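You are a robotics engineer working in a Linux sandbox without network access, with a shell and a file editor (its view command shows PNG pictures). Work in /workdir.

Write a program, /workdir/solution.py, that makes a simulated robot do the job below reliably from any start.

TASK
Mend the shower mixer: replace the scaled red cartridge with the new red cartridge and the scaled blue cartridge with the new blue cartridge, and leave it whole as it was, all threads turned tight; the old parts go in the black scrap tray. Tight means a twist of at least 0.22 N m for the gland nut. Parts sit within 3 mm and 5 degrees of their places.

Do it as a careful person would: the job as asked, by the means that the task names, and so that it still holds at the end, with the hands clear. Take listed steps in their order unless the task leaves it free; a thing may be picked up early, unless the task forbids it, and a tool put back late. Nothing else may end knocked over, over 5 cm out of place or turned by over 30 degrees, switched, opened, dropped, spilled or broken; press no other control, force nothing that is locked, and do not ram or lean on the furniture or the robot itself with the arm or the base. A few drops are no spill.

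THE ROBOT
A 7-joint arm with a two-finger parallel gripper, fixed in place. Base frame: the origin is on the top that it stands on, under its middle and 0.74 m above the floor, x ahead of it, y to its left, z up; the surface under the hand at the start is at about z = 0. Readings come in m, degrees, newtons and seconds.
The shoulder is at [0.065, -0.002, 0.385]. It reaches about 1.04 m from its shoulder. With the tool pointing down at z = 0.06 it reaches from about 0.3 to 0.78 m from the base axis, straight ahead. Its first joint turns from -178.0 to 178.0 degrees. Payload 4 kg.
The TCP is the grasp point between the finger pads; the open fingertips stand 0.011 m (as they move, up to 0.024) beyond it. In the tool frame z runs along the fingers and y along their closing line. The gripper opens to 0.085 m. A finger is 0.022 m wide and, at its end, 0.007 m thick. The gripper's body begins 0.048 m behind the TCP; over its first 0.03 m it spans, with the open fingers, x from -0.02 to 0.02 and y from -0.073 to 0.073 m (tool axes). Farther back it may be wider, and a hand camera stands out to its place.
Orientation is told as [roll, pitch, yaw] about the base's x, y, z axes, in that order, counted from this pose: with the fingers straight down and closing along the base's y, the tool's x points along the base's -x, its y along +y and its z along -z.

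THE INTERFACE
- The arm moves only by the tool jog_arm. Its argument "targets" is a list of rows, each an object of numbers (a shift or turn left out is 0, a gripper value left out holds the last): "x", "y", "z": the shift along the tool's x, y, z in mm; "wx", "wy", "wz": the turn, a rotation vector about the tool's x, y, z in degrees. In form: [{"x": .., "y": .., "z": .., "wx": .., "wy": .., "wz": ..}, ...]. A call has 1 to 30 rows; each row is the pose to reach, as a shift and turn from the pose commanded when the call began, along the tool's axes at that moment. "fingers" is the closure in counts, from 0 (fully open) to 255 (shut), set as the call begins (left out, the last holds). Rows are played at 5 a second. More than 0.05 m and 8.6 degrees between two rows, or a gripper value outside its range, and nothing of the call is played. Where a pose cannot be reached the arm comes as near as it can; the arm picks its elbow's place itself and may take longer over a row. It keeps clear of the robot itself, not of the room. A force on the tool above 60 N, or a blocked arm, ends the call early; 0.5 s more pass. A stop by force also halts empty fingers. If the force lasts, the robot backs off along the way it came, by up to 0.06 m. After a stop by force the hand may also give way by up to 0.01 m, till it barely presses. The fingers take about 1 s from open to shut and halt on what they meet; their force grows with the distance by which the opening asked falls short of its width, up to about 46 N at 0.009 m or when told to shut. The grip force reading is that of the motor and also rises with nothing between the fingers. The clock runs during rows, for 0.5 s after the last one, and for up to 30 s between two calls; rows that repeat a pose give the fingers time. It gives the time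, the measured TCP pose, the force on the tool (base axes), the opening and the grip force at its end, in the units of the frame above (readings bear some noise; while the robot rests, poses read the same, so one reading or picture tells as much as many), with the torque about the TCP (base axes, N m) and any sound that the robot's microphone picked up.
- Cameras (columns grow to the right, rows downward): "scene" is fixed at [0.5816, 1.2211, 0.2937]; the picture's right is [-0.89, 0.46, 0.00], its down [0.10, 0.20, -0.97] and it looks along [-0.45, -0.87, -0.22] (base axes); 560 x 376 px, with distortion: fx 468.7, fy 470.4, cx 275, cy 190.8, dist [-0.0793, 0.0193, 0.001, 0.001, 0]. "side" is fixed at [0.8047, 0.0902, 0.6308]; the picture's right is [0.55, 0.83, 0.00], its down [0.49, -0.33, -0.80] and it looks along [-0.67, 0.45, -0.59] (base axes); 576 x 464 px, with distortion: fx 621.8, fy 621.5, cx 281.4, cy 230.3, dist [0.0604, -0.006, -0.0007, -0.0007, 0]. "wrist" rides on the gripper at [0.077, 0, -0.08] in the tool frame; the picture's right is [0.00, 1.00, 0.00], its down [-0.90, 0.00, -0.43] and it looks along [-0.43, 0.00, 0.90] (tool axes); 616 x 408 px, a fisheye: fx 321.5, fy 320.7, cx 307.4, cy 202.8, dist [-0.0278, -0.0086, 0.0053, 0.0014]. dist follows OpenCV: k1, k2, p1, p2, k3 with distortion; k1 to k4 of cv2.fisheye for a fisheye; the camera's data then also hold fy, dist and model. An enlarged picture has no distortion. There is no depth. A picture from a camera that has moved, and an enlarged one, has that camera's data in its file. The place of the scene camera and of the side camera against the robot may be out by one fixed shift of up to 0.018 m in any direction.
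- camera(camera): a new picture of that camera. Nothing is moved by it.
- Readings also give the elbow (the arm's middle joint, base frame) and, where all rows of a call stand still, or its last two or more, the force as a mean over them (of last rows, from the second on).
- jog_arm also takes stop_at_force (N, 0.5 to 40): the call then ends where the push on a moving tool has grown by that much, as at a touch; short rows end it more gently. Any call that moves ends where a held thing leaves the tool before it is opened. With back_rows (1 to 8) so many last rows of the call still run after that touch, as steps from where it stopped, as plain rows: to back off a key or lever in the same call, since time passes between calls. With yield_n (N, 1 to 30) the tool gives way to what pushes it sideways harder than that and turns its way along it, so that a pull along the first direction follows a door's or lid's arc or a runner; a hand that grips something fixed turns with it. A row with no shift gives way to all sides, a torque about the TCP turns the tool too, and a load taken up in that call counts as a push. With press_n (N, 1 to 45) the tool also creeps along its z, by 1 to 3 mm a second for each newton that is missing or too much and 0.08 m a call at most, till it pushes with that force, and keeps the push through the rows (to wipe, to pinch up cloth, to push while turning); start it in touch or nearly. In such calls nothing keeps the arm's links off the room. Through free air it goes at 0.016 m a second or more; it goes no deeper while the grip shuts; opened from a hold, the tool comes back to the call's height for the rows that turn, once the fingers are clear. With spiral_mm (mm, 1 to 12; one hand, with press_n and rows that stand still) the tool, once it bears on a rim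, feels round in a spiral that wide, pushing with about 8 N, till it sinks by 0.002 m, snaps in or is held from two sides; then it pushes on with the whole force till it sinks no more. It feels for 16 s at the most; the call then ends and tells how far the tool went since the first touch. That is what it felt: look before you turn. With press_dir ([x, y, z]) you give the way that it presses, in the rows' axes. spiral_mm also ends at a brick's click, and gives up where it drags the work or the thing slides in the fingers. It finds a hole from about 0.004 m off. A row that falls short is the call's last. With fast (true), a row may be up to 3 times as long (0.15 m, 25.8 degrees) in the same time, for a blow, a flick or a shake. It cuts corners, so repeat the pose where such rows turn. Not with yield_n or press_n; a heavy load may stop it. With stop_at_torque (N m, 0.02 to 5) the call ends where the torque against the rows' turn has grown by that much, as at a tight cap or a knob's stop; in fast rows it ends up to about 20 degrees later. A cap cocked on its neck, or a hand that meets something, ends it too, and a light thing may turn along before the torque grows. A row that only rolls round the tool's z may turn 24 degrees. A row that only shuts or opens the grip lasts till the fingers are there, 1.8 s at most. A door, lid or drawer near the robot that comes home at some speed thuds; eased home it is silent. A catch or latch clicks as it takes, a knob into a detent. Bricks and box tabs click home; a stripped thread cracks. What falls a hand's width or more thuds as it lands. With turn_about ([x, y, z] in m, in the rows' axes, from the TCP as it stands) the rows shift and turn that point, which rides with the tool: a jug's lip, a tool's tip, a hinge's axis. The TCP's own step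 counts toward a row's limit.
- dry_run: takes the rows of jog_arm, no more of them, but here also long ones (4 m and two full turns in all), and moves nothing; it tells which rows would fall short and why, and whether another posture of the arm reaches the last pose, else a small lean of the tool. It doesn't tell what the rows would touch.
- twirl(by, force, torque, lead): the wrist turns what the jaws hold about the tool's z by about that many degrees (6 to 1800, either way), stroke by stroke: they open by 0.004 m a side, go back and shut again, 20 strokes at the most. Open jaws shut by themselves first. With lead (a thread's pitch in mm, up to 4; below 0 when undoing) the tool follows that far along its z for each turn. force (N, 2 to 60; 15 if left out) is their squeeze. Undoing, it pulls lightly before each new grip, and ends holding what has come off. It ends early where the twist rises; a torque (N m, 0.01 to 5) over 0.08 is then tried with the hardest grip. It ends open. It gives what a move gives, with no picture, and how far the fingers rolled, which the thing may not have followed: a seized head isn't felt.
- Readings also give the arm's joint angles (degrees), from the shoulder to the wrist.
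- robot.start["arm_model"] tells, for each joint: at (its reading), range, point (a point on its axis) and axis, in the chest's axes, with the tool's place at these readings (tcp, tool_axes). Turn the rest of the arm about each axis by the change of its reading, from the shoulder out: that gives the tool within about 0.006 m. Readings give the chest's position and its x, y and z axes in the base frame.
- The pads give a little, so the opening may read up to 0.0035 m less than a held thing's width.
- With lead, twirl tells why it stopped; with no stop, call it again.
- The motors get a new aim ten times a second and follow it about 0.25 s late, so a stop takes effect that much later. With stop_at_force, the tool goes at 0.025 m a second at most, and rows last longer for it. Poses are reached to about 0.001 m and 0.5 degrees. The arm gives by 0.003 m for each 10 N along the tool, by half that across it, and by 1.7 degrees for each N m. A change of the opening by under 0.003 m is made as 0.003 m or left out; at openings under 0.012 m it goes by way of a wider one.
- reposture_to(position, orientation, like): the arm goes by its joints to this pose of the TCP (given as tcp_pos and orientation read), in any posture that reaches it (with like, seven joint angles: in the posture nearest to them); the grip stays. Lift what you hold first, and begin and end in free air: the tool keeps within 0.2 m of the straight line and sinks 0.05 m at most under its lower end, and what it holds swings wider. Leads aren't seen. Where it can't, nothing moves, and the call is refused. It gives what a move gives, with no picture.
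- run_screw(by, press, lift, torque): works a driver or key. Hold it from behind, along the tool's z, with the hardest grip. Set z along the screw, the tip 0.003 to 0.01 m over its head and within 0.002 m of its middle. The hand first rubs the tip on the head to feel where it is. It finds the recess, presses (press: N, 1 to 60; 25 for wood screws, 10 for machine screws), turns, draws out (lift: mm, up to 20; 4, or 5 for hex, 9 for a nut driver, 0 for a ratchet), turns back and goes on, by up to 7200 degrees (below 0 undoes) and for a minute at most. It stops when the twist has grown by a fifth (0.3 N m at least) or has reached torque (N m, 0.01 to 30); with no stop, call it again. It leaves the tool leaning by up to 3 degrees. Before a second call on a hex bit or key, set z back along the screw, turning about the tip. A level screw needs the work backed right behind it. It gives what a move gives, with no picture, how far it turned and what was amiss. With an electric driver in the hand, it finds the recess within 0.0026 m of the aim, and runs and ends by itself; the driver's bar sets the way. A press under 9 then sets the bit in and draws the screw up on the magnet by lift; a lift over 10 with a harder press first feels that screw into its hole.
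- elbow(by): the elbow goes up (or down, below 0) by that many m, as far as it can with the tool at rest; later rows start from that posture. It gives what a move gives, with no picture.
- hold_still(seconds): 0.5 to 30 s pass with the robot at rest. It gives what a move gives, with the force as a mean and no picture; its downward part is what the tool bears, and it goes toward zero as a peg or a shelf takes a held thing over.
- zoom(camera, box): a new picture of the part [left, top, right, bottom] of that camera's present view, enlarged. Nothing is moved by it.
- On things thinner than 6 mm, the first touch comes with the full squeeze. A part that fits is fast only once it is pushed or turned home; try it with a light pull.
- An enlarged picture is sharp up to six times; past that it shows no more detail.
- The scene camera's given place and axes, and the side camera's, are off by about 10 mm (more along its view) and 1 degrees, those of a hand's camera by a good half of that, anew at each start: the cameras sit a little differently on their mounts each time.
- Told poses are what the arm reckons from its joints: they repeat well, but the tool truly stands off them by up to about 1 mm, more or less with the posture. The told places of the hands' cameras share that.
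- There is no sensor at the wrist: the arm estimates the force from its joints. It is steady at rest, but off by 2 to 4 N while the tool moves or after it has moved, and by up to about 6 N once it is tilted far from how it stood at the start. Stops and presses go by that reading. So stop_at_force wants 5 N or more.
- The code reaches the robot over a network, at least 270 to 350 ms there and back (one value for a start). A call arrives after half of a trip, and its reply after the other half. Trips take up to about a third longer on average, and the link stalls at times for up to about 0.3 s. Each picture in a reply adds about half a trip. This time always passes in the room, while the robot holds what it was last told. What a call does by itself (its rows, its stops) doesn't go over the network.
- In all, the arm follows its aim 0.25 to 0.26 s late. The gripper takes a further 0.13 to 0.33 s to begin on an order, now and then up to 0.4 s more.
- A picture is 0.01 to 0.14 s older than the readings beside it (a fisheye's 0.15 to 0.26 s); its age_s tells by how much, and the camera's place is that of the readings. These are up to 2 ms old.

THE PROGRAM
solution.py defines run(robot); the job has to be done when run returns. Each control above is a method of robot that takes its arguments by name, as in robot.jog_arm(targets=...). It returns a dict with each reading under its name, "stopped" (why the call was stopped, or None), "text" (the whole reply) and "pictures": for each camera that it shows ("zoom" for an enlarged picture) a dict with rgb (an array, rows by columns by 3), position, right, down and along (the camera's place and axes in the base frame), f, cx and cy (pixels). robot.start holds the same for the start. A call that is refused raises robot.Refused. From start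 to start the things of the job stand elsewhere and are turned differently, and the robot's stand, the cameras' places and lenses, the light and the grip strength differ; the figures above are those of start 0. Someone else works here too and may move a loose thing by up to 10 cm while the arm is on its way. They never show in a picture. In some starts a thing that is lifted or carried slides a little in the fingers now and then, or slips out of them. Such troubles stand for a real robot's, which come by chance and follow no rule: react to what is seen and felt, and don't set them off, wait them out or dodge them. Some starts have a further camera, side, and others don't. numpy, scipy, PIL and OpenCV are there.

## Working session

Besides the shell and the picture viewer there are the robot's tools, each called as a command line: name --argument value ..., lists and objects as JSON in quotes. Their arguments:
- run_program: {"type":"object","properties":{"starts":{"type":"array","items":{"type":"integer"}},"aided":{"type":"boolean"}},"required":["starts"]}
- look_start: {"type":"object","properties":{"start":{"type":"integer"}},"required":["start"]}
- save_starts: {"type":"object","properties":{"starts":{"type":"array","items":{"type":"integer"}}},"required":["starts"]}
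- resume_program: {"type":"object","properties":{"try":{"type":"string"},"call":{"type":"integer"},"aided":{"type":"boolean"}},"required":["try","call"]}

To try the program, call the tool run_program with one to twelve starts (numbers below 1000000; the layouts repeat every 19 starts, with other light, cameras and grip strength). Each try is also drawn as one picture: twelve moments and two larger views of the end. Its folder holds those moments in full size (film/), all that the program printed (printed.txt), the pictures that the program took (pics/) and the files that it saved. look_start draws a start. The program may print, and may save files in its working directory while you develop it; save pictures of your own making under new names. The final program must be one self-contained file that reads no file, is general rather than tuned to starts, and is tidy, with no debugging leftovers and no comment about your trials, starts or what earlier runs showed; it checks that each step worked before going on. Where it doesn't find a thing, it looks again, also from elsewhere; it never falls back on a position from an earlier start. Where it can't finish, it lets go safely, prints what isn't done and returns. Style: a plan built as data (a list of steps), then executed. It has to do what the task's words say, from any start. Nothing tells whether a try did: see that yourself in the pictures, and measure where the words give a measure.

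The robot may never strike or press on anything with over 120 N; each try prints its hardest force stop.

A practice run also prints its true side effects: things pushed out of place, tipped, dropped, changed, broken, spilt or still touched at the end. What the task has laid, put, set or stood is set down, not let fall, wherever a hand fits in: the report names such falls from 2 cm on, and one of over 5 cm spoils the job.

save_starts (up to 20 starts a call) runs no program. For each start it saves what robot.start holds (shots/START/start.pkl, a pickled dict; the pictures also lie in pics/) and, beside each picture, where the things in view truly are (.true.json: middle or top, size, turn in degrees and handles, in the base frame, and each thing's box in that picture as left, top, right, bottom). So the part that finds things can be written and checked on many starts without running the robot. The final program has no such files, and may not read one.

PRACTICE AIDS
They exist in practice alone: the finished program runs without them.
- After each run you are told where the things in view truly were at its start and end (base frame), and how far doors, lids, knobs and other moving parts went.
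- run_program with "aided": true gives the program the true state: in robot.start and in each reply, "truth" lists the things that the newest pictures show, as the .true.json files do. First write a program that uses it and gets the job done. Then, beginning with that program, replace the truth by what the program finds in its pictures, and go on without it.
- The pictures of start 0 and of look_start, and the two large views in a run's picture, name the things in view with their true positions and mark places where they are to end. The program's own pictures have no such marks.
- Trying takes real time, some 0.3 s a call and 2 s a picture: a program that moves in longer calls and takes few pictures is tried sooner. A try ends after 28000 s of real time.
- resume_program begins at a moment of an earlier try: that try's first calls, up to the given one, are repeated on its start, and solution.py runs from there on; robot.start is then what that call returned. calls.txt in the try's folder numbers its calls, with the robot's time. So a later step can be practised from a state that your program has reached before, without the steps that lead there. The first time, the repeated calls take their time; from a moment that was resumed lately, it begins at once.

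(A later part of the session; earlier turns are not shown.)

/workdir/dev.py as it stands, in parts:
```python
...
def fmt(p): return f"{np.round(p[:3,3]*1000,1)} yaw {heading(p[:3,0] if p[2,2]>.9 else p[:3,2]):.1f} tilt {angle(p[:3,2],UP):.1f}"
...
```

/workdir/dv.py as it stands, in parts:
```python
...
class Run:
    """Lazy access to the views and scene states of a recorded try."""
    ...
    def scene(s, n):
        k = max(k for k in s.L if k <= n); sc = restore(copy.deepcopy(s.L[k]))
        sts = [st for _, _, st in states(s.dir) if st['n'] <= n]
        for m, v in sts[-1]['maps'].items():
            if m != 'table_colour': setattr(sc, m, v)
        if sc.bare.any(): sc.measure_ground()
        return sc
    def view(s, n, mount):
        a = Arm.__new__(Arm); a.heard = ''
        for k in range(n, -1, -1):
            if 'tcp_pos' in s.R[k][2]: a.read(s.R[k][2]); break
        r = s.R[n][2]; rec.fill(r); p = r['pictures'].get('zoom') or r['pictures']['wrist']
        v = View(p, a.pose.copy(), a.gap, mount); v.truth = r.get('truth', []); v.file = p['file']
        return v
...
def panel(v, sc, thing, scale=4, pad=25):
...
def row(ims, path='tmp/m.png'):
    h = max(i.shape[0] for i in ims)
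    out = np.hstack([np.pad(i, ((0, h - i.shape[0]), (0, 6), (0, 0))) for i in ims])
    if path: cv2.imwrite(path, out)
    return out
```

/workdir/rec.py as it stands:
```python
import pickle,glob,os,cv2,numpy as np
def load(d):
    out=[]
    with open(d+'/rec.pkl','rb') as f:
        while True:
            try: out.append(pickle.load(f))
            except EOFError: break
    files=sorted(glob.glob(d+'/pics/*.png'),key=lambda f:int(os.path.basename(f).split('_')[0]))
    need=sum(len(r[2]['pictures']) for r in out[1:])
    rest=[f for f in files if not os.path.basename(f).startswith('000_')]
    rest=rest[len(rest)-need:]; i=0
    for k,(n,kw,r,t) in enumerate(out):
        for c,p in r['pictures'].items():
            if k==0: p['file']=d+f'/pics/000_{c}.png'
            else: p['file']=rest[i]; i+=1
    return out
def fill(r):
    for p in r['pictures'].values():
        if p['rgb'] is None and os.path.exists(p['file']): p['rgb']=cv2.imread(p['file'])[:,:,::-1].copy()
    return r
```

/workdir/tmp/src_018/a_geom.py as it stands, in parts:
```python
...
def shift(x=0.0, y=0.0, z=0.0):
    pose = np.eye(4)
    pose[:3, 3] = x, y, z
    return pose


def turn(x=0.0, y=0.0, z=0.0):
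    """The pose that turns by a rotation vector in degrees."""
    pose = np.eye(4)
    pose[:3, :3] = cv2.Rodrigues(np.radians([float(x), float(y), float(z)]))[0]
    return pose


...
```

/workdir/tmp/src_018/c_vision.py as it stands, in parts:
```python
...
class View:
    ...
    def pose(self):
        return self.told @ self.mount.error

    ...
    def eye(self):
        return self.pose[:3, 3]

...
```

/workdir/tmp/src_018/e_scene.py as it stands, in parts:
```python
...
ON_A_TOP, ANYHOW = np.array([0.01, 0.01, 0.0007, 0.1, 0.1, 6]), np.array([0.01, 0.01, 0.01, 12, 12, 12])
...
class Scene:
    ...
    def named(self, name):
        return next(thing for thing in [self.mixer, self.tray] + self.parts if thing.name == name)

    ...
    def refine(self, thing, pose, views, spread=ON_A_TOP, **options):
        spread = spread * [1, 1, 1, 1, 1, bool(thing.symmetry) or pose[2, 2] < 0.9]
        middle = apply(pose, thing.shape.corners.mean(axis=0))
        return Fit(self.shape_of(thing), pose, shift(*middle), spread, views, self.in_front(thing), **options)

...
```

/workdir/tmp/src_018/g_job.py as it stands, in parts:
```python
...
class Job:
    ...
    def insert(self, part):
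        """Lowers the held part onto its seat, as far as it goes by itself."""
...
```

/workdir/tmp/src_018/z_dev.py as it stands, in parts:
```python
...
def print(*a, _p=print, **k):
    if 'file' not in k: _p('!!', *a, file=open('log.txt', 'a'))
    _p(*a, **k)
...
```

View /workdir/tmp/m.png

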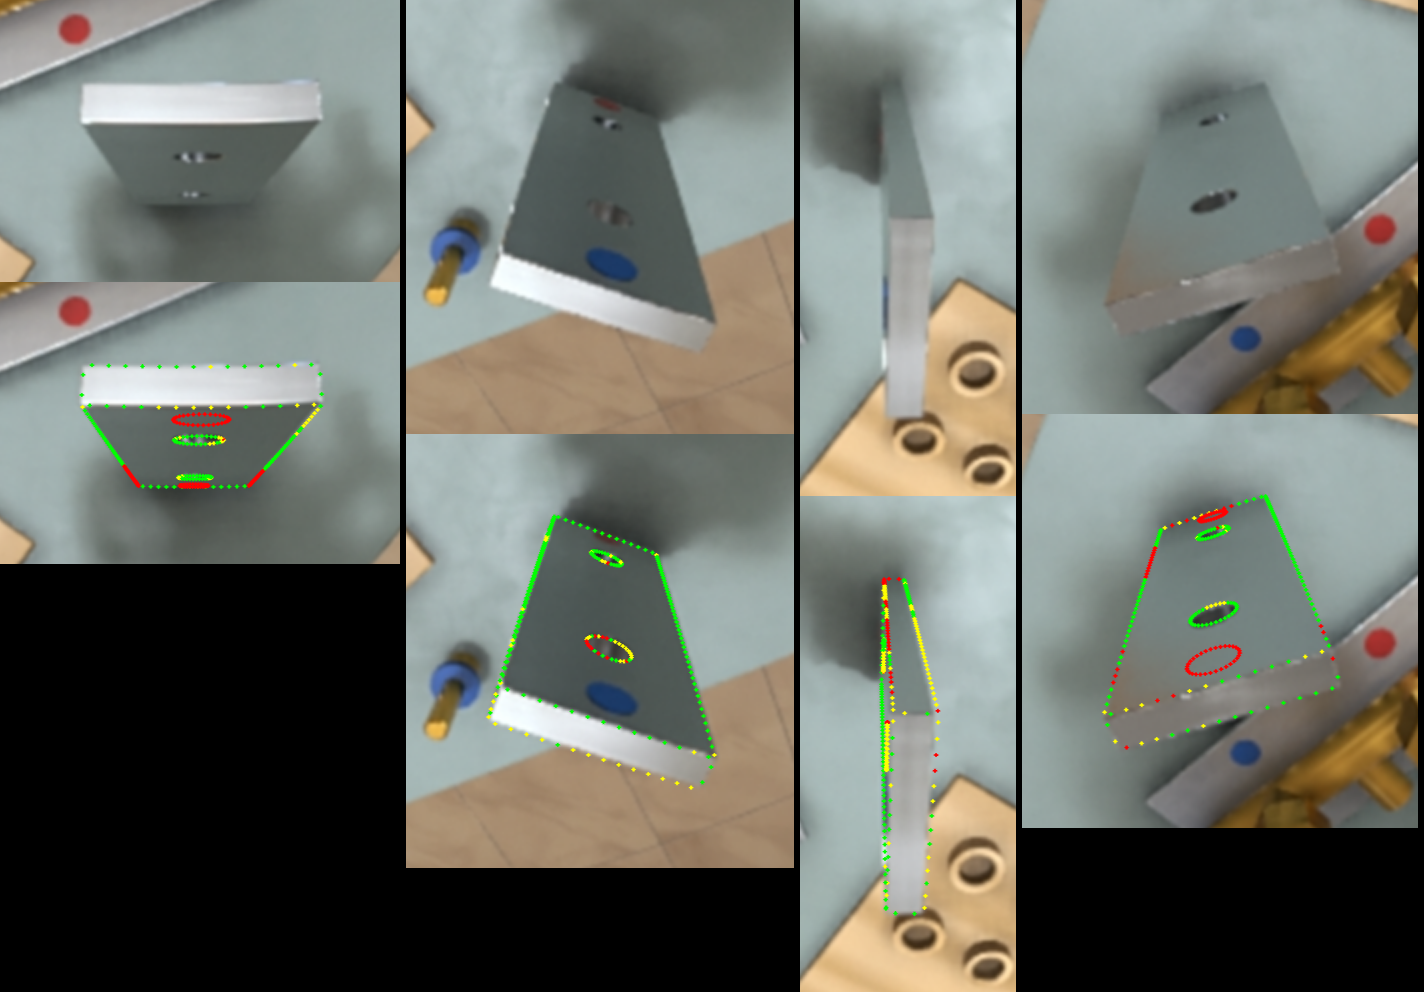

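```bash
cd /workdir && cat > tmp/p2.py <<'E'
import sys; sys.path.insert(0,'.')
from dv import *
ims=[]
for name,ns,nn in (('018_start503',(54,57,60),62),('018_start511',(273,275,278),281)):
    r=Run(name); sc=r.scene(nn); p=sc.named('cover plate'); base=p.pose.copy()
    vs=[r.view(n,sc.mount) for n in ns]
    flip=shift(z=0.01)@turn(x=180)
    for tag,m in (('as',np.eye(4)),('flipx',flip),('flipy',flip@turn(z=180))):
        f=sc.refine(p,base@m,vs,ANYHOW); print(name,tag,round(f.score,2),round(f.weight,2),f.count,fmt(f.pose))
        if tag!='as': 
            p.pose=f.pose; ims.append(panel(vs[1],sc,p,2,20))
row(ims)
E
timeout 500 python3 -u tmp/p2.py
```

```text
018_start503 as 0.83 1.6 668 [448.6 426.2   9.8] yaw -54.7 tilt 179.2
018_start503 flipx 0.64 1.04 860 [448.7 426.1  -0.2] yaw -120.5 tilt 0.8
018_start503 flipy 0.82 1.58 860 [448.7 426.1  -0.4] yaw 59.4 tilt 1.0
018_start511 as 0.88 1.73 668 [383.5 488.   14.4] yaw 154.2 tilt 170.3
018_start511 flipx 0.68 1.14 860 [382.  488.8   4.5] yaw -116.8 tilt 9.7
018_start511 flipy 0.86 1.66 860 [382.  488.8   4.7] yaw 63.2 tilt 9.7
```

View /workdir/tmp/m.png

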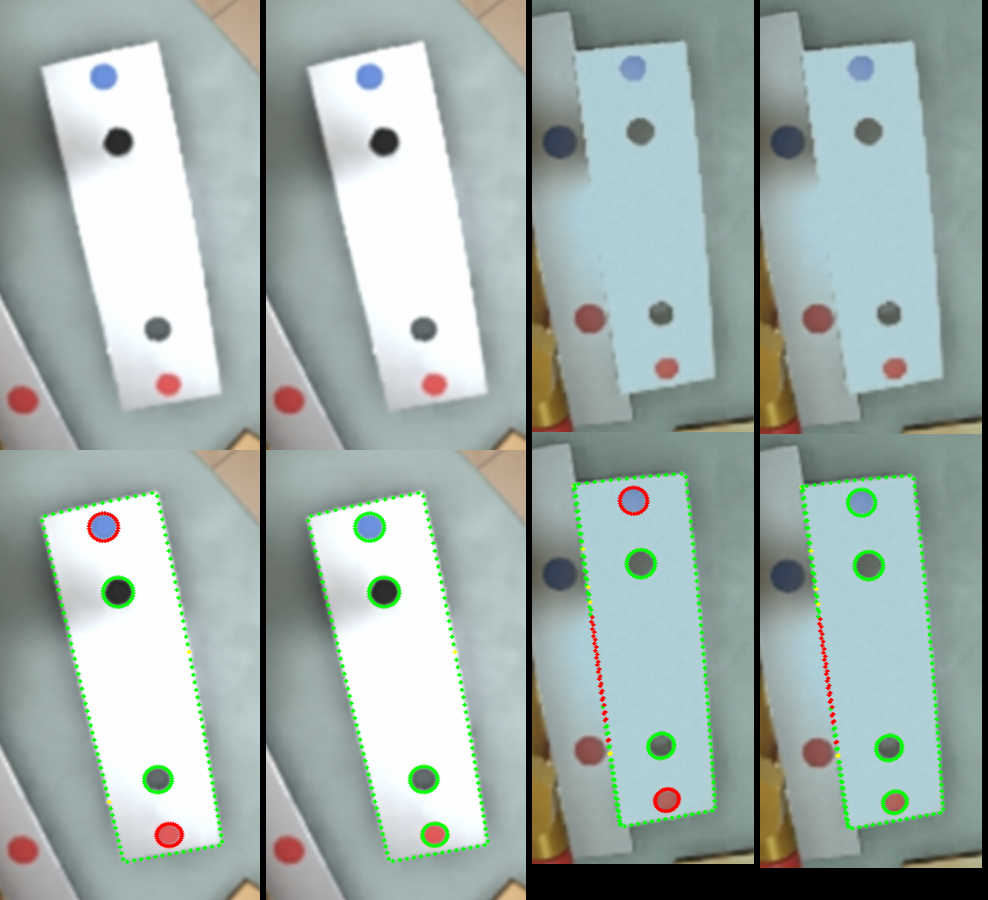

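```bash
cd /workdir && ls runs/018_start508 | head -20; cat runs/018_start508/printed.txt | head -30; for s in 412 418 500 502 508 509 517; do echo "== $s"; grep DROP runs/018_start$s/log.txt | cut -c1-120; done; grep -n 'last_seen' src/*.py dev.py mock.py | cut -c1-140
```

```text
calls.txt
film
film.png
log.txt
looks.pkl
pics
printed.txt
rec.pkl
solution.py
states.pkl.gz
remove cover plate: dropped on purpose
remove red gland nut: dropped on purpose
scrap scaled red cartridge: dropped on purpose
fit new red cartridge: dropped on purpose
scrap scaled blue cartridge: dropped on purpose
fit blue gland nut: dropped on purpose
fit blue gland nut: there is no way to take the blue gland nut
fit blue gland nut: no grip on the blue gland nut suits its place
The mixer is mended.
== 412
  DROP red gland nut [472.3, 392.0, 145.0] y119.4 t0.1 in mixer frame [-93.0, -37.0, 145.0]
  DROP new red cartridge [401.5, 237.6, 145.0] y9.8 t0.0 in mixer frame [-258.0, 5.0, 145.0]
  DROP cover plate [452.2, 490.5, 146.9] y79.8 t0.1 in mixer frame [0.0, 0.0, 147.0]
  DROP red handle [426.5, 387.9, 145.0] y77.9 t0.0 in mixer frame [-106.0, 7.0, 145.0]
== 418
  DROP scaled red cartridge [220.1, 486.5, 145.0] y112.9 t0.1 in mixer frame [-50.0, -0.0, 145.0]
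  DROP red gland nut [303.8, 491.3, 145.0] y123.3 t0.0 in mixer frame [-78.0, -79.0, 145.0]
  DROP scaled blue cartridge [194.8, 628.7, 145.0] y118.2 t0.5 in mixer frame [92.0, -33.0, 145.0]
== 500
  DROP red gland nut [256.5, 596.6, 145.0] y87.0 t0.0 in mixer frame [-92.0, 143.0, 145.0]
  DROP blue gland nut [454.3, 563.4, 145.0] y65.9 t0.1 in mixer frame [50.0, -0.0, 145.0]
  DROP scaled blue cartridge [453.7, 563.1, 145.0] y35.7 t0.1 in mixer frame [50.0, 0.0, 145.0]
  DROP cover plate [413.9, 534.3, 147.1] y35.7 t0.1 in mixer frame [0.0, 0.0, 148.0]
== 502
  DROP red gland nut [634.9, 83.6, 145.0] y166.0 t0.0 in mixer frame [45.0, -54.0, 145.0]
  DROP scaled red cartridge [612.0, 29.9, 145.0] y128.4 t0.1 in mixer frame [12.0, -6.0, 145.0]
  DROP blue handle [561.1, 97.2, 145.0] y125.7 t0.1 in mixer frame [96.0, -1.0, 145.0]
== 508
  DROP cover plate [499.6, 497.9, 147.5] y78.3 t0.1 in mixer frame [6.0, 17.0, 147.0]
  DROP red gland nut [402.5, 562.5, 145.0] y180.0 t0.0 in mixer frame [50.0, 125.0, 145.0]
  DROP scaled red cartridge [486.0, 548.8, 145.0] y77.5 t1.3 in mixer frame [53.0, 40.0, 145.0]
  DROP new red cartridge [480.8, 422.5, 145.0] y33.9 t0.1 in mixer frame [-71.0, 21.0, 145.0]
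  DROP scaled blue cartridge [517.9, 555.3, 145.0] y81.3 t0.2 in mixer frame [66.0, 10.0, 145.0]
  DROP blue gland nut [405.3, 546.2, 145.0] y117.6 t0.0 in mixer frame [35.0, 119.0, 145.0]
== 509
  DROP red handle [230.6, 648.2, 145.0] y88.6 t0.0 in mixer frame [142.0, 103.0, 145.0]
  DROP scaled red cartridge [360.3, 675.4, 145.0] y130.6 t0.4 in mixer frame [204.0, -14.0, 145.0]
  DROP new red cartridge [302.0, 392.4, 145.0] y26.7 t0.0 in mixer frame [-83.0, -37.0, 145.0]
  DROP blue gland nut [192.5, 577.5, 145.0] y165.0 t0.0 in mixer frame [64.0, 120.0, 145.0]
== 517
  DROP red gland nut [491.4, 265.9, 145.0] y-114.7 t0.1 in mixer frame [85.0, -161.0, 145.0]
  DROP red handle [632.6, 41.9, 145.0] y-178.8 t0.0 in mixer frame [-43.0, 72.0, 145.0]
  DROP blue handle [520.6, 100.9, 145.0] y-174.6 t0.1 in mixer frame [66.0, 7.0, 145.0]
src/d_things.py:17:    fitted, scrapped, last_seen, patience = False, False, None, 32
src/e_scene.py:65:            thing.last_seen = thing.place
src/g_job.py:81:        if thing.last_seen is not None:
src/g_job.py:82:            vantages.sort(key=lambda pose: np.linalg.norm((pose[:3, 3] - thing.last_seen)[:2]))
src/g_job.py:84:                yield self.examine(thing, thing.last_seen)
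src/g_job.py:103:                again = thing.last_seen is not None and np.linalg.norm(fit.pose[:3, 3] - thing.last_seen) < 0.003
src/g_job.py:497:                if thing.pose is None and thing.last_seen is not None:
src/z_dev.py:66:                things={t.name: {k: v for k, v in t.__dict__.items() if k in ('pose', 'fitted', 'scrapped', 'wound', 'last_s
```

```bash
cd /workdir && grep -n -B14 -A6 'no way to take' runs/018_start418/log.txt | cut -c1-200 | head -90; cat mock.py | head -120
```

```text
117-  feel #124 [220.5, 486.6, 102.2] -> False p[221.0, 486.3, 101.8] roll-53 lean9.8 F[-0.4, -0.5, 0.2] Tz0.02 gap0.0284
118-  feel #126 [220.5, 486.6, 206.6] -> False p[220.6, 486.8, 207.6] roll-53 lean9.8 F[0.6, -0.5, -0.5] Tz-0.01 gap0.0119
119-  DROP scaled red cartridge [220.1, 486.5, 145.0] y112.9 t0.1 in mixer frame [-50.0, -0.0, 145.0]
120-    heard thud
121-!! scrap scaled red cartridge: dropped on purpose
122-  feel #129 [242.1, 590.9, 206.6] -> False p[242.2, 591.0, 206.2] roll-38 lean9.5 F[-0.1, -1.0, -0.2] Tz-0.08 gap0.0
123-  look #132 t352.2 p[242.0, 590.0, 200.0] roll-110 lean0
124-  look #135 t358.0 p[242.0, 590.0, 200.0] roll-0 lean0
125-  look #138 t364.1 p[241.0, 590.0, 200.0] roll110 lean0
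126-    settle #138 scaled red cartridge: s0.20 w-0.17 n411 [220.2, 486.5, 40.0] y112.9 t0.0  err [-70.8, -30.5, 63.0] cpu0
127-    pin_down #138 scaled red cartridge: s0.67 w1.11 n436 [292.3, 552.2, 16.8] y-91.9 t99.5  err [0.2, 0.7, -1.0] cpu20
128-  EXAMINED scaled red cartridge s0.67 w1.11 n436 [292.3, 552.2, 16.8] y-91.9 t99.5 [{'centre': [0.291, 0.517, 0.012], 'yaw': -155.0, 'tilt': 100}]
129-  look #140 t387.7 p[297.0, 510.0, 175.0] roll32 lean18
130-    track #140 scaled red cartridge: s0.71 w0.41 n147 [291.8, 552.2, 17.2] y-91.7 t99.5 d[-0.5, -0.0, 0.4] r[-0.0, 0.0, 0.2] err [-0.2, 0.7, -0.6] cpu0
131:!! scrap scaled red cartridge: there is no way to take the scaled red cartridge
132-  feel #141 [296.6, 510.3, 175.2] -> False p[296.7, 510.4, 175.1] roll32 lean17.7 F[0.9, 0.9, 1.0] Tz-0.04 gap0.0853
133-  look #143 t393.7 p[292.0, 552.0, 200.0] roll110 lean0
134-  look #146 t399.4 p[292.0, 552.0, 199.0] roll0 lean0
135-  look #149 t405.8 p[292.0, 552.0, 201.0] roll-110 lean0
136-    settle #149 scaled red cartridge: s0.16 w-0.18 n412 [219.9, 486.6, 39.7] y112.9 t0.0  err [-71.1, -30.5, 62.7] cpu0
137-    pin_down #149 scaled red cartridge: s0.70 w1.19 n434 [292.3, 552.0, 16.6] y-92.3 t99.5  err [-0.0, 0.5, -1.2] cpu16
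--
274-    heard thud
275-!! scrap scaled blue cartridge: dropped on purpose
276-  feel #329 [235.2, 731.8, 206.1] -> False p[235.5, 730.6, 205.8] roll-8 lean19.8 F[1.0, -1.3, 0.3] Tz0.14 gap0.0
277-  look #332 t992.1 p[226.0, 690.0, 196.0] roll-110 lean12
278-  look #335 t998.2 p[226.0, 690.0, 195.0] roll-0 lean12
279-  look #338 t1004.2 p[225.0, 690.0, 196.0] roll110 lean12
280-    settle #338 scaled blue cartridge: s0.15 w-0.26 n412 [181.2, 575.9, 40.3] y112.6 t0.0  err [55.2, -277.1, 63.3] cpu0
281-    pin_down #338 scaled blue cartridge: s0.74 w1.31 n447 [159.5, 863.0, 17.6] y-164.0 t99.5  err [0.3, 0.5, -0.2] cpu10
282-  look #340 t1016.7 p[150.0, 782.0, 183.0] roll110 lean24
283-  look #343 t1022.7 p[151.0, 782.0, 183.0] roll-0 lean24
284-  look #346 t1028.9 p[150.0, 782.0, 183.0] roll-110 lean24
285-    settle #346 scaled blue cartridge: s0.00 w0.00 n0 [180.8, 577.1, 40.4] y112.6 t0.0  err [54.8, -275.9, 63.4] cpu0
286-    pin_down #346 scaled blue cartridge: s0.74 w1.32 n463 [159.6, 862.8, 17.2] y-164.4 t99.5  err [0.4, 0.5, -0.6] cpu8
287-  EXAMINED scaled blue cartridge s0.74 w1.32 n463 [159.6, 862.8, 17.2] y-164.4 t99.5 [{'centre': [0.126, 0.853, 0.012], 'yaw': 158.0, 'tilt': 100}]
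288:!! scrap scaled blue cartridge: there is no way to take the scaled blue cartridge
289-  feel #347 [150.2, 782.3, 182.9] -> False p[150.0, 782.2, 182.6] roll-110 lean24.2 F[1.2, -1.5, 0.6] Tz-0.06 gap0.0853
290-  look #349 t1041.9 p[150.0, 782.0, 183.0] roll-110 lean24
291-  look #351 t1045.4 p[150.0, 782.0, 182.0] roll-0 lean24
292-  look #354 t1052.2 p[150.0, 782.0, 183.0] roll110 lean24
293-    settle #354 scaled blue cartridge: s0.00 w0.00 n0 [180.9, 576.8, 40.3] y112.5 t0.1  err [54.9, -276.3, 63.3] cpu0
294-    pin_down #354 scaled blue cartridge: s0.73 w1.29 n463 [159.5, 862.8, 17.5] y-164.2 t99.5  err [0.3, 0.4, -0.3] cpu9
295-  EXAMINED scaled blue cartridge s0.73 w1.29 n463 [159.5, 862.8, 17.5] y-164.2 t99.5 [{'centre': [0.126, 0.853, 0.012], 'yaw': 158.0, 'tilt': 100}]
296:!! scrap scaled blue cartridge: there is no way to take the scaled blue cartridge
297-  feel #355 [150.4, 782.3, 182.8] -> False p[150.3, 782.4, 182.8] roll110 lean23.7 F[2.3, -1.5, 0.7] Tz0.01 gap0.0853
298-  look #357 t1065.8 p[150.0, 782.0, 183.0] roll110 lean24
299-  look #360 t1071.7 p[150.0, 781.0, 183.0] roll-0 lean24
300-  look #363 t1078.2 p[150.0, 782.0, 183.0] roll-110 lean24
301-    settle #363 scaled blue cartridge: s0.00 w0.00 n0 [180.6, 577.0, 40.6] y112.4 t0.1  err [54.6, -276.0, 63.6] cpu0
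302-    pin_down #363 scaled blue cartridge: s0.74 w1.31 n463 [159.4, 862.9, 17.4] y-164.2 t99.5  err [0.2, 0.5, -0.3] cpu8
303-  EXAMINED scaled blue cartridge s0.74 w1.31 n463 [159.4, 862.9, 17.4] y-164.2 t99.5 [{'centre': [0.126, 0.853, 0.012], 'yaw': 158.0, 'tilt': 100}]
304:!! scrap scaled blue cartridge: there is no way to take the scaled blue cartridge
305-  feel #364 [150.0, 781.9, 182.9] -> False p[149.9, 781.7, 182.8] roll-110 lean23.9 F[0.1, -1.3, 0.3] Tz-0.18 gap0.0853
306-  look #366 t1091.5 p[150.0, 782.0, 183.0] roll-110 lean24
307-  look #369 t1097.5 p[150.0, 782.0, 182.0] roll0 lean24
308-  look #372 t1104.3 p[150.0, 783.0, 183.0] roll110 lean24
309-    settle #372 scaled blue cartridge: s0.00 w0.00 n0 [180.6, 576.9, 40.4] y112.5 t0.1  err [54.7, -276.1, 63.4] cpu0
310-    pin_down #372 scaled blue cartridge: s0.69 w1.18 n463 [159.3, 862.8, 17.5] y-164.1 t99.5  err [0.1, 0.3, -0.3] cpu10
311-  EXAMINED scaled blue cartridge s0.69 w1.18 n463 [159.3, 862.8, 17.5] y-164.1 t99.5 [{'centre': [0.126, 0.853, 0.012], 'yaw': 158.0, 'tilt': 100}]
312:!! scrap scaled blue cartridge: there is no way to take the scaled blue cartridge
313-  feel #373 [150.0, 782.5, 182.9] -> False p[149.9, 782.7, 182.8] roll110 lean24.1 F[0.0, -1.2, 0.3] Tz0.0 gap0.0853
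314-  look #375 t1119.1 p[150.0, 783.0, 183.0] roll110 lean24
315-  look #377 t1122.7 p[150.0, 782.0, 182.0] roll-0 lean24
316-  look #380 t1129.4 p[150.0, 782.0, 183.0] roll-110 lean24
317-    settle #380 scaled blue cartridge: s0.00 w0.00 n0 [180.7, 576.9, 40.4] y112.5 t0.1  err [54.8, -276.2, 63.4] cpu0
318-    pin_down #380 scaled blue cartridge: s0.75 w1.36 n463 [159.4, 862.7, 17.5] y-164.2 t99.5  err [0.2, 0.3, -0.3] cpu9
319-  EXAMINED scaled blue cartridge s0.75 w1.36 n463 [159.4, 862.7, 17.5] y-164.2 t99.5 [{'centre': [0.126, 0.853, 0.012], 'yaw': 158.0, 'tilt': 100}]
320:!! scrap scaled blue cartridge: there is no way to take the scaled blue cartridge
321-  feel #381 [150.2, 782.0, 182.7] -> False p[150.3, 781.9, 182.6] roll-110 lean23.8 F[0.8, -2.0, 0.7] Tz-0.02 gap0.0853
322-  look #383 t1143.8 p[150.0, 782.0, 183.0] roll-110 lean24
323-  look #386 t1149.7 p[150.0, 782.0, 183.0] roll-0 lean24
324-  look #389 t1156.3 p[150.0, 782.0, 183.0] roll110 lean24
325-    settle #389 scaled blue cartridge: s0.00 w0.00 n0 [180.9, 577.0, 40.7] y112.5 t0.1  err [54.9, -276.1, 63.7] cpu0
326-    pin_down #389 scaled blue cartridge: s0.74 w1.31 n463 [159.7, 862.6, 17.8] y-164.3 t99.5  err [0.4, 0.3, 0.0] cpu9
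327-  EXAMINED scaled blue cartridge s0.74 w1.31 n463 [159.7, 862.6, 17.8] y-164.3 t99.5 [{'centre': [0.126, 0.853, 0.012], 'yaw': 158.0, 'tilt': 100}]
328:!! scrap scaled blue cartridge: there is no way to take the scaled blue cartridge
329-  feel #390 [150.2, 781.9, 182.7] -> False p[150.5, 781.7, 182.4] roll110 lean24.1 F[1.9, -0.5, 0.6] Tz0.01 gap0.0853
330-  look #392 t1170.9 p[150.0, 782.0, 182.0] roll110 lean24
331-  look #395 t1176.8 p[150.0, 782.0, 183.0] roll0 lean24
332-  look #398 t1183.1 p[151.0, 782.0, 183.0] roll-110 lean24
333-    settle #398 scaled blue cartridge: s0.00 w0.00 n0 [180.8, 577.0, 40.6] y112.4 t0.1  err [54.8, -276.1, 63.6] cpu0
334-    pin_down #398 scaled blue cartridge: s0.72 w1.26 n463 [159.7, 862.7, 17.3] y-164.3 t99.5  err [0.5, 0.4, -0.4] cpu9
335-  EXAMINED scaled blue cartridge s0.72 w1.26 n463 [159.7, 862.7, 17.3] y-164.3 t99.5 [{'centre': [0.126, 0.853, 0.012], 'yaw': 158.0, 'tilt': 100}]
336:!! scrap scaled blue cartridge: there is no way to take the scaled blue cartridge
337-  feel #399 [150.5, 781.8, 182.8] -> False p[150.5, 781.7, 182.6] roll-110 lean23.9 F[0.5, -0.6, 0.6] Tz-0.03 gap0.0853
338-  feel #400 [150.5, 781.8, 182.8] -> False p[150.5, 781.7, 182.6] roll-110 lean23.9 F[0.6, -0.7, 0.6] Tz-0.02 gap0.0853
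339-!! Not done: scrap scaled blue cartridge; fit new blue cartridge; fit blue gland nut; tighten blue gland nut; fit cover plate; fit red handle; fit blue handle; inspect scrap tray; inspect mixer
340-END 1204.0 4505
import sys,json,types
from dev import *
def layout(s):
    T={}
    for f in glob.glob(f'shots/{s}/pics/*.true.json'):
        d=json.load(open(f))
        for t in (d if isinstance(d,list) else d.get('things',d)): T[t['name']]=t
    return T
import pickle
class Fake:
    class Refused(Exception): pass
    def __init__(s,n,drop=0,seed=0):
        s.rng=np.random.default_rng(seed); s.drop=drop
        st=pickle.load(open(f'shots/{n}/start.pkl','rb')); s.start=st; a=Arm(s); s.pose=a.pose.copy(); s.gap=.085; s.t=0; s.calls=0; s.pics=0
        T={}
        for k in (n,n+19,n+38):
            if glob.glob(f'shots/{k}'): T.update(layout(k))
        s.T=T; s.w=w=Scene(); m=T['shower mixer body']; w.put(w.mixer,standing(*m['centre'][:2],0,m['yaw']))
        t=T['black scrap tray']; w.put(w.tray,standing(*t['top'][:2],0,t['yaw']))
        for c in ('new red cartridge','new blue cartridge'):
            t=T[c]; p=w.named(c)
            p.pose=standing(*t['centre'][:2],t['centre'][2]-.035) if t['tilt']<10 else standing(*t['centre'][:2],0,s.rng.uniform(0,360))@shift(-.035)@p.rests[1]
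        for p in w.parts:
            if isinstance(p,Nut): p.wound=1090; p.pose=p.pose@turn(z=s.rng.uniform(0,60))
        s.held=None; s.q7=st['joint angles'][6]; s.tz=0; s.fz=0; s.worst=[9,9,0]; s.dl=s.q7+wrap(polar(s.pose)[3]-s.q7)
    def reply(s,stopped=None,heard=''):
        R=s.pose[:3,:3]@np.diag([-1.,1,-1])
        return dict(tcp_pos=s.pose[:3,3].round(4),orientation=Rotation.from_matrix(R).as_euler('xyz',degrees=True).round(1),finger_gap=s.gap,grasp_force=45*bool(s.held),force=[0,0,s.fz],torque=[0,0,s.tz],stopped=stopped,text='left the tool' if stopped=='slipped' else '',heard=heard,**{'joint angles':[0]*6+[s.q7]})
    def hold_still(s,seconds): return s.reply()
    def elbow(s,by): return s.reply()
    def support(s,p):
        seat=s.w.mixer.pose@p.seat
        if np.linalg.norm((seat-p.pose)[:2,3])<.003: return seat[2,3]+(p.stop if isinstance(p,Nut) else 0),True
        if (np.abs(apply(inverse(s.w.tray.pose),p.place)[:2])<.05).all(): return .004,False
        return 0,False
    def jog_arm(s,targets,fingers=None,fast=False,stop_at_force=None,stop_at_torque=None,**k):
        s.calls+=1; s.t+=.9; assert 1<=len(targets)<=30; heard=''
        if fingers is not None:
            want=.085*(1-fingers/255)
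            if want>s.gap: 
                if s.held:
                    p=s.held; z,seat=s.support(p); h=lowest(p.pose,p.shape.corners)-z
                    if h>.002: print('   released',p.name,'from',round(h,4))
                    p.fitted=seat
                s.held=None; s.gap=want
            elif not s.held:
                s.gap=want
                for p in s.w.parts:
                    c=apply(inverse(s.pose)@p.pose,[(x,0,z) for x in p.holds_at for z in np.linspace(0,p.shape.corners[:,2].max(),80)])
                    if want<p.width and ((np.abs(c[:,0])<.011)&(np.abs(c[:,1])<.005)&(c[:,2]<finger_reach(p.width))&(c[:,2]>-.012)).sum()>=4:
                        if not s.held or p.width>s.held.width: s.held=p
                if s.held: s.gap=s.held.width; s.g=inverse(s.pose)@s.held.pose
            if targets==[{}]: s.t+=.7
        start=getattr(s,'cmd',s.pose); prev=start
        for r in targets:
            P=start@shift(*[r.get(a,0)/1000 for a in 'xyz'])@turn(*[r.get(a,0) for a in('wx','wy','wz')])
            d=untwist(inverse(prev)@P); rot=np.linalg.norm(d[3:]); pure=np.linalg.norm(d[3:5])<.01
            assert np.linalg.norm(d[:3])<(.15 if fast else .05) and rot<(25.8 if fast else 24 if pure else 8.6),(d,fast)
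            s.t+=max(.2,np.linalg.norm(d[:3])/.025 if stop_at_force else 0); prev=P
            st,b,ro=posture(P); s.dl+=wrap(polar(P)[3]-s.dl)
            if s.calls>3 and (st>.7305 or abs(ro)>165): print('   FAR',round(st,4),round(ro),np.round(P[:3,3],3),round(angle(P[:3,2],-UP)),[x.name for x in __import__('traceback').extract_stack()][-7:-2])
            if s.calls>3:
                s.worst=[min(s.worst[0],round(.735-st,3)),min(s.worst[1],round(b)),max(s.worst[2],round(abs(ro)),round(abs(s.dl)))]
            s.q7=s.dl+wrap(ro-s.dl); s.pose=s.cmd=P; s.fz=0
            p=s.held
            if p:
                p.pose=P@s.g
                if isinstance(p,Nut) and p.fitted and (p.wound>0 or d[5]>1):
                    p.wound+=d[5]; s.tz=max(0,p.wound-1087)*.09
                    if stop_at_torque and d[5]>0 and s.tz>stop_at_torque: 
                        back=p.wound-1085; p.wound=1085; s.pose=s.cmd=P@turn(z=-back); s.tz=0; return s.reply('torque')
                    continue
                z,seat=s.support(p); h=lowest(p.pose,p.shape.corners)-z
                if h>.004: p.fitted=False
                if h<0:
                    s.pose=raised(P,-h); p.pose=s.pose@s.g; s.fz=-h*2400
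                    if isinstance(p,Handle) and seat and s.fz>20: heard='snap'
                    if stop_at_force and s.fz>stop_at_force: s.cmd=s.pose; return s.reply('force')
                if fast and s.rng.random()<s.drop*(1+6*isinstance(p,Plate)*p.upright):
                    rest=p.rests[s.rng.integers(len(p.rests))] if not isinstance(p,Plate) else p.rests[2]
                    while True:
                        q=p.place[:2]+s.rng.normal(0,.1,2)
                        if all(np.linalg.norm(q-o.place[:2])>(.16 if o is s.w.mixer or isinstance(o,(Plate,Tray)) or isinstance(p,Plate) else .08) for o in s.w.known(p)) and .3<radius(q)<.8 and -15<azimuth(q)<88: break
                    p.pose=standing(*q,0,s.rng.uniform(0,360))@rest; s.held=None; s.gap=0; print('   DROP',p.name,fmt(p.pose),round(radius(q),2),round(azimuth(q))); return s.reply('slipped')
            if fast:
                pts=apply(P,hand_cloud(s.gap)[::5]) 
                if pts[:,2].min()<.125 and abs(d[0])+abs(d[1])>.01 and np.linalg.norm((P-start)[:2,3])>.02: print('   low',round(pts[:,2].min(),3))
        return s.reply(heard=heard)
class F:
    good=True; sure=True; score=1; weight=1; count=100
    def __init__(s,p): s.pose=p.copy()
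def play(n,drop=0,seed=0):
    r=Fake(n,drop,seed); w=r.w
    def look(j):
        r.pics+=1; r.t+=.6
        if j.held: j.held.pose=j.arm.pose@j.grip
        return types.SimpleNamespace(hand=j.arm.pose)
    Job.look=look; Job.look_closer=lambda j,v,*a:[v]
    def true(t):
        p=w.named(t.name).pose
        return F(p)
    Scene.track=lambda s,t,v:true(t); Scene.discover=lambda s,t,v,**k:true(t); Scene.pin_down=lambda s,t,v:true(t); Scene.refine=lambda s,t,p,v:true(t); Scene.settle=lambda s,t,v:true(t) if w.named(t.name).fitted else types.SimpleNamespace(good=False,sure=False,score=0,weight=0,pose=t.seat); Scene.in_hand=lambda s,t,v:F(t.pose)
    Scene.calibrate=lambda s,v:0; Scene.learn_table=lambda s,v:0; Scene.is_bare=lambda *a:True
    def mg(s,v):
        c=s.cells.reshape(*CELLS,3); m=w.mixer.pose; l=apply(inverse(m),c); s.bare=(l[...,1]>-.2)&(l[...,1]<.2)&(np.abs(l[...,0])<.5)
        L=r.T.get('mixer leaflet')
        if L: s.tall=np.linalg.norm(c[...,:2]-L['centre'][:2],axis=2)<.12; s.bare&=~s.tall
    Scene.map_ground=mg
    sd=Job.set_down
    def set_down(j,*a,**k):
        p=j.held; sd(j,*a,**k)
        if V or not p.upright: print('     down',p.name,fmt(p.pose),'lean',round(angle(j.arm.aim[:3,2],-UP)))
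    Job.set_down=set_down
    t0=time.time(); run(r); Job.set_down=sd
    print(n,'t',round(r.t),'calls',r.calls,'pics',r.pics,'cpu',round(time.time()-t0),'worst',r.worst,[p.name for p in w.parts if p.fitted!=(not p.name.startswith('scaled'))])
V=False
Scene.either_way=None
if __name__=='__main__':
    V='v' in sys.argv[1]; drop=float(sys.argv[2])
    for n in sys.argv[3:]: play(int(n)%19,drop,int(n))
```

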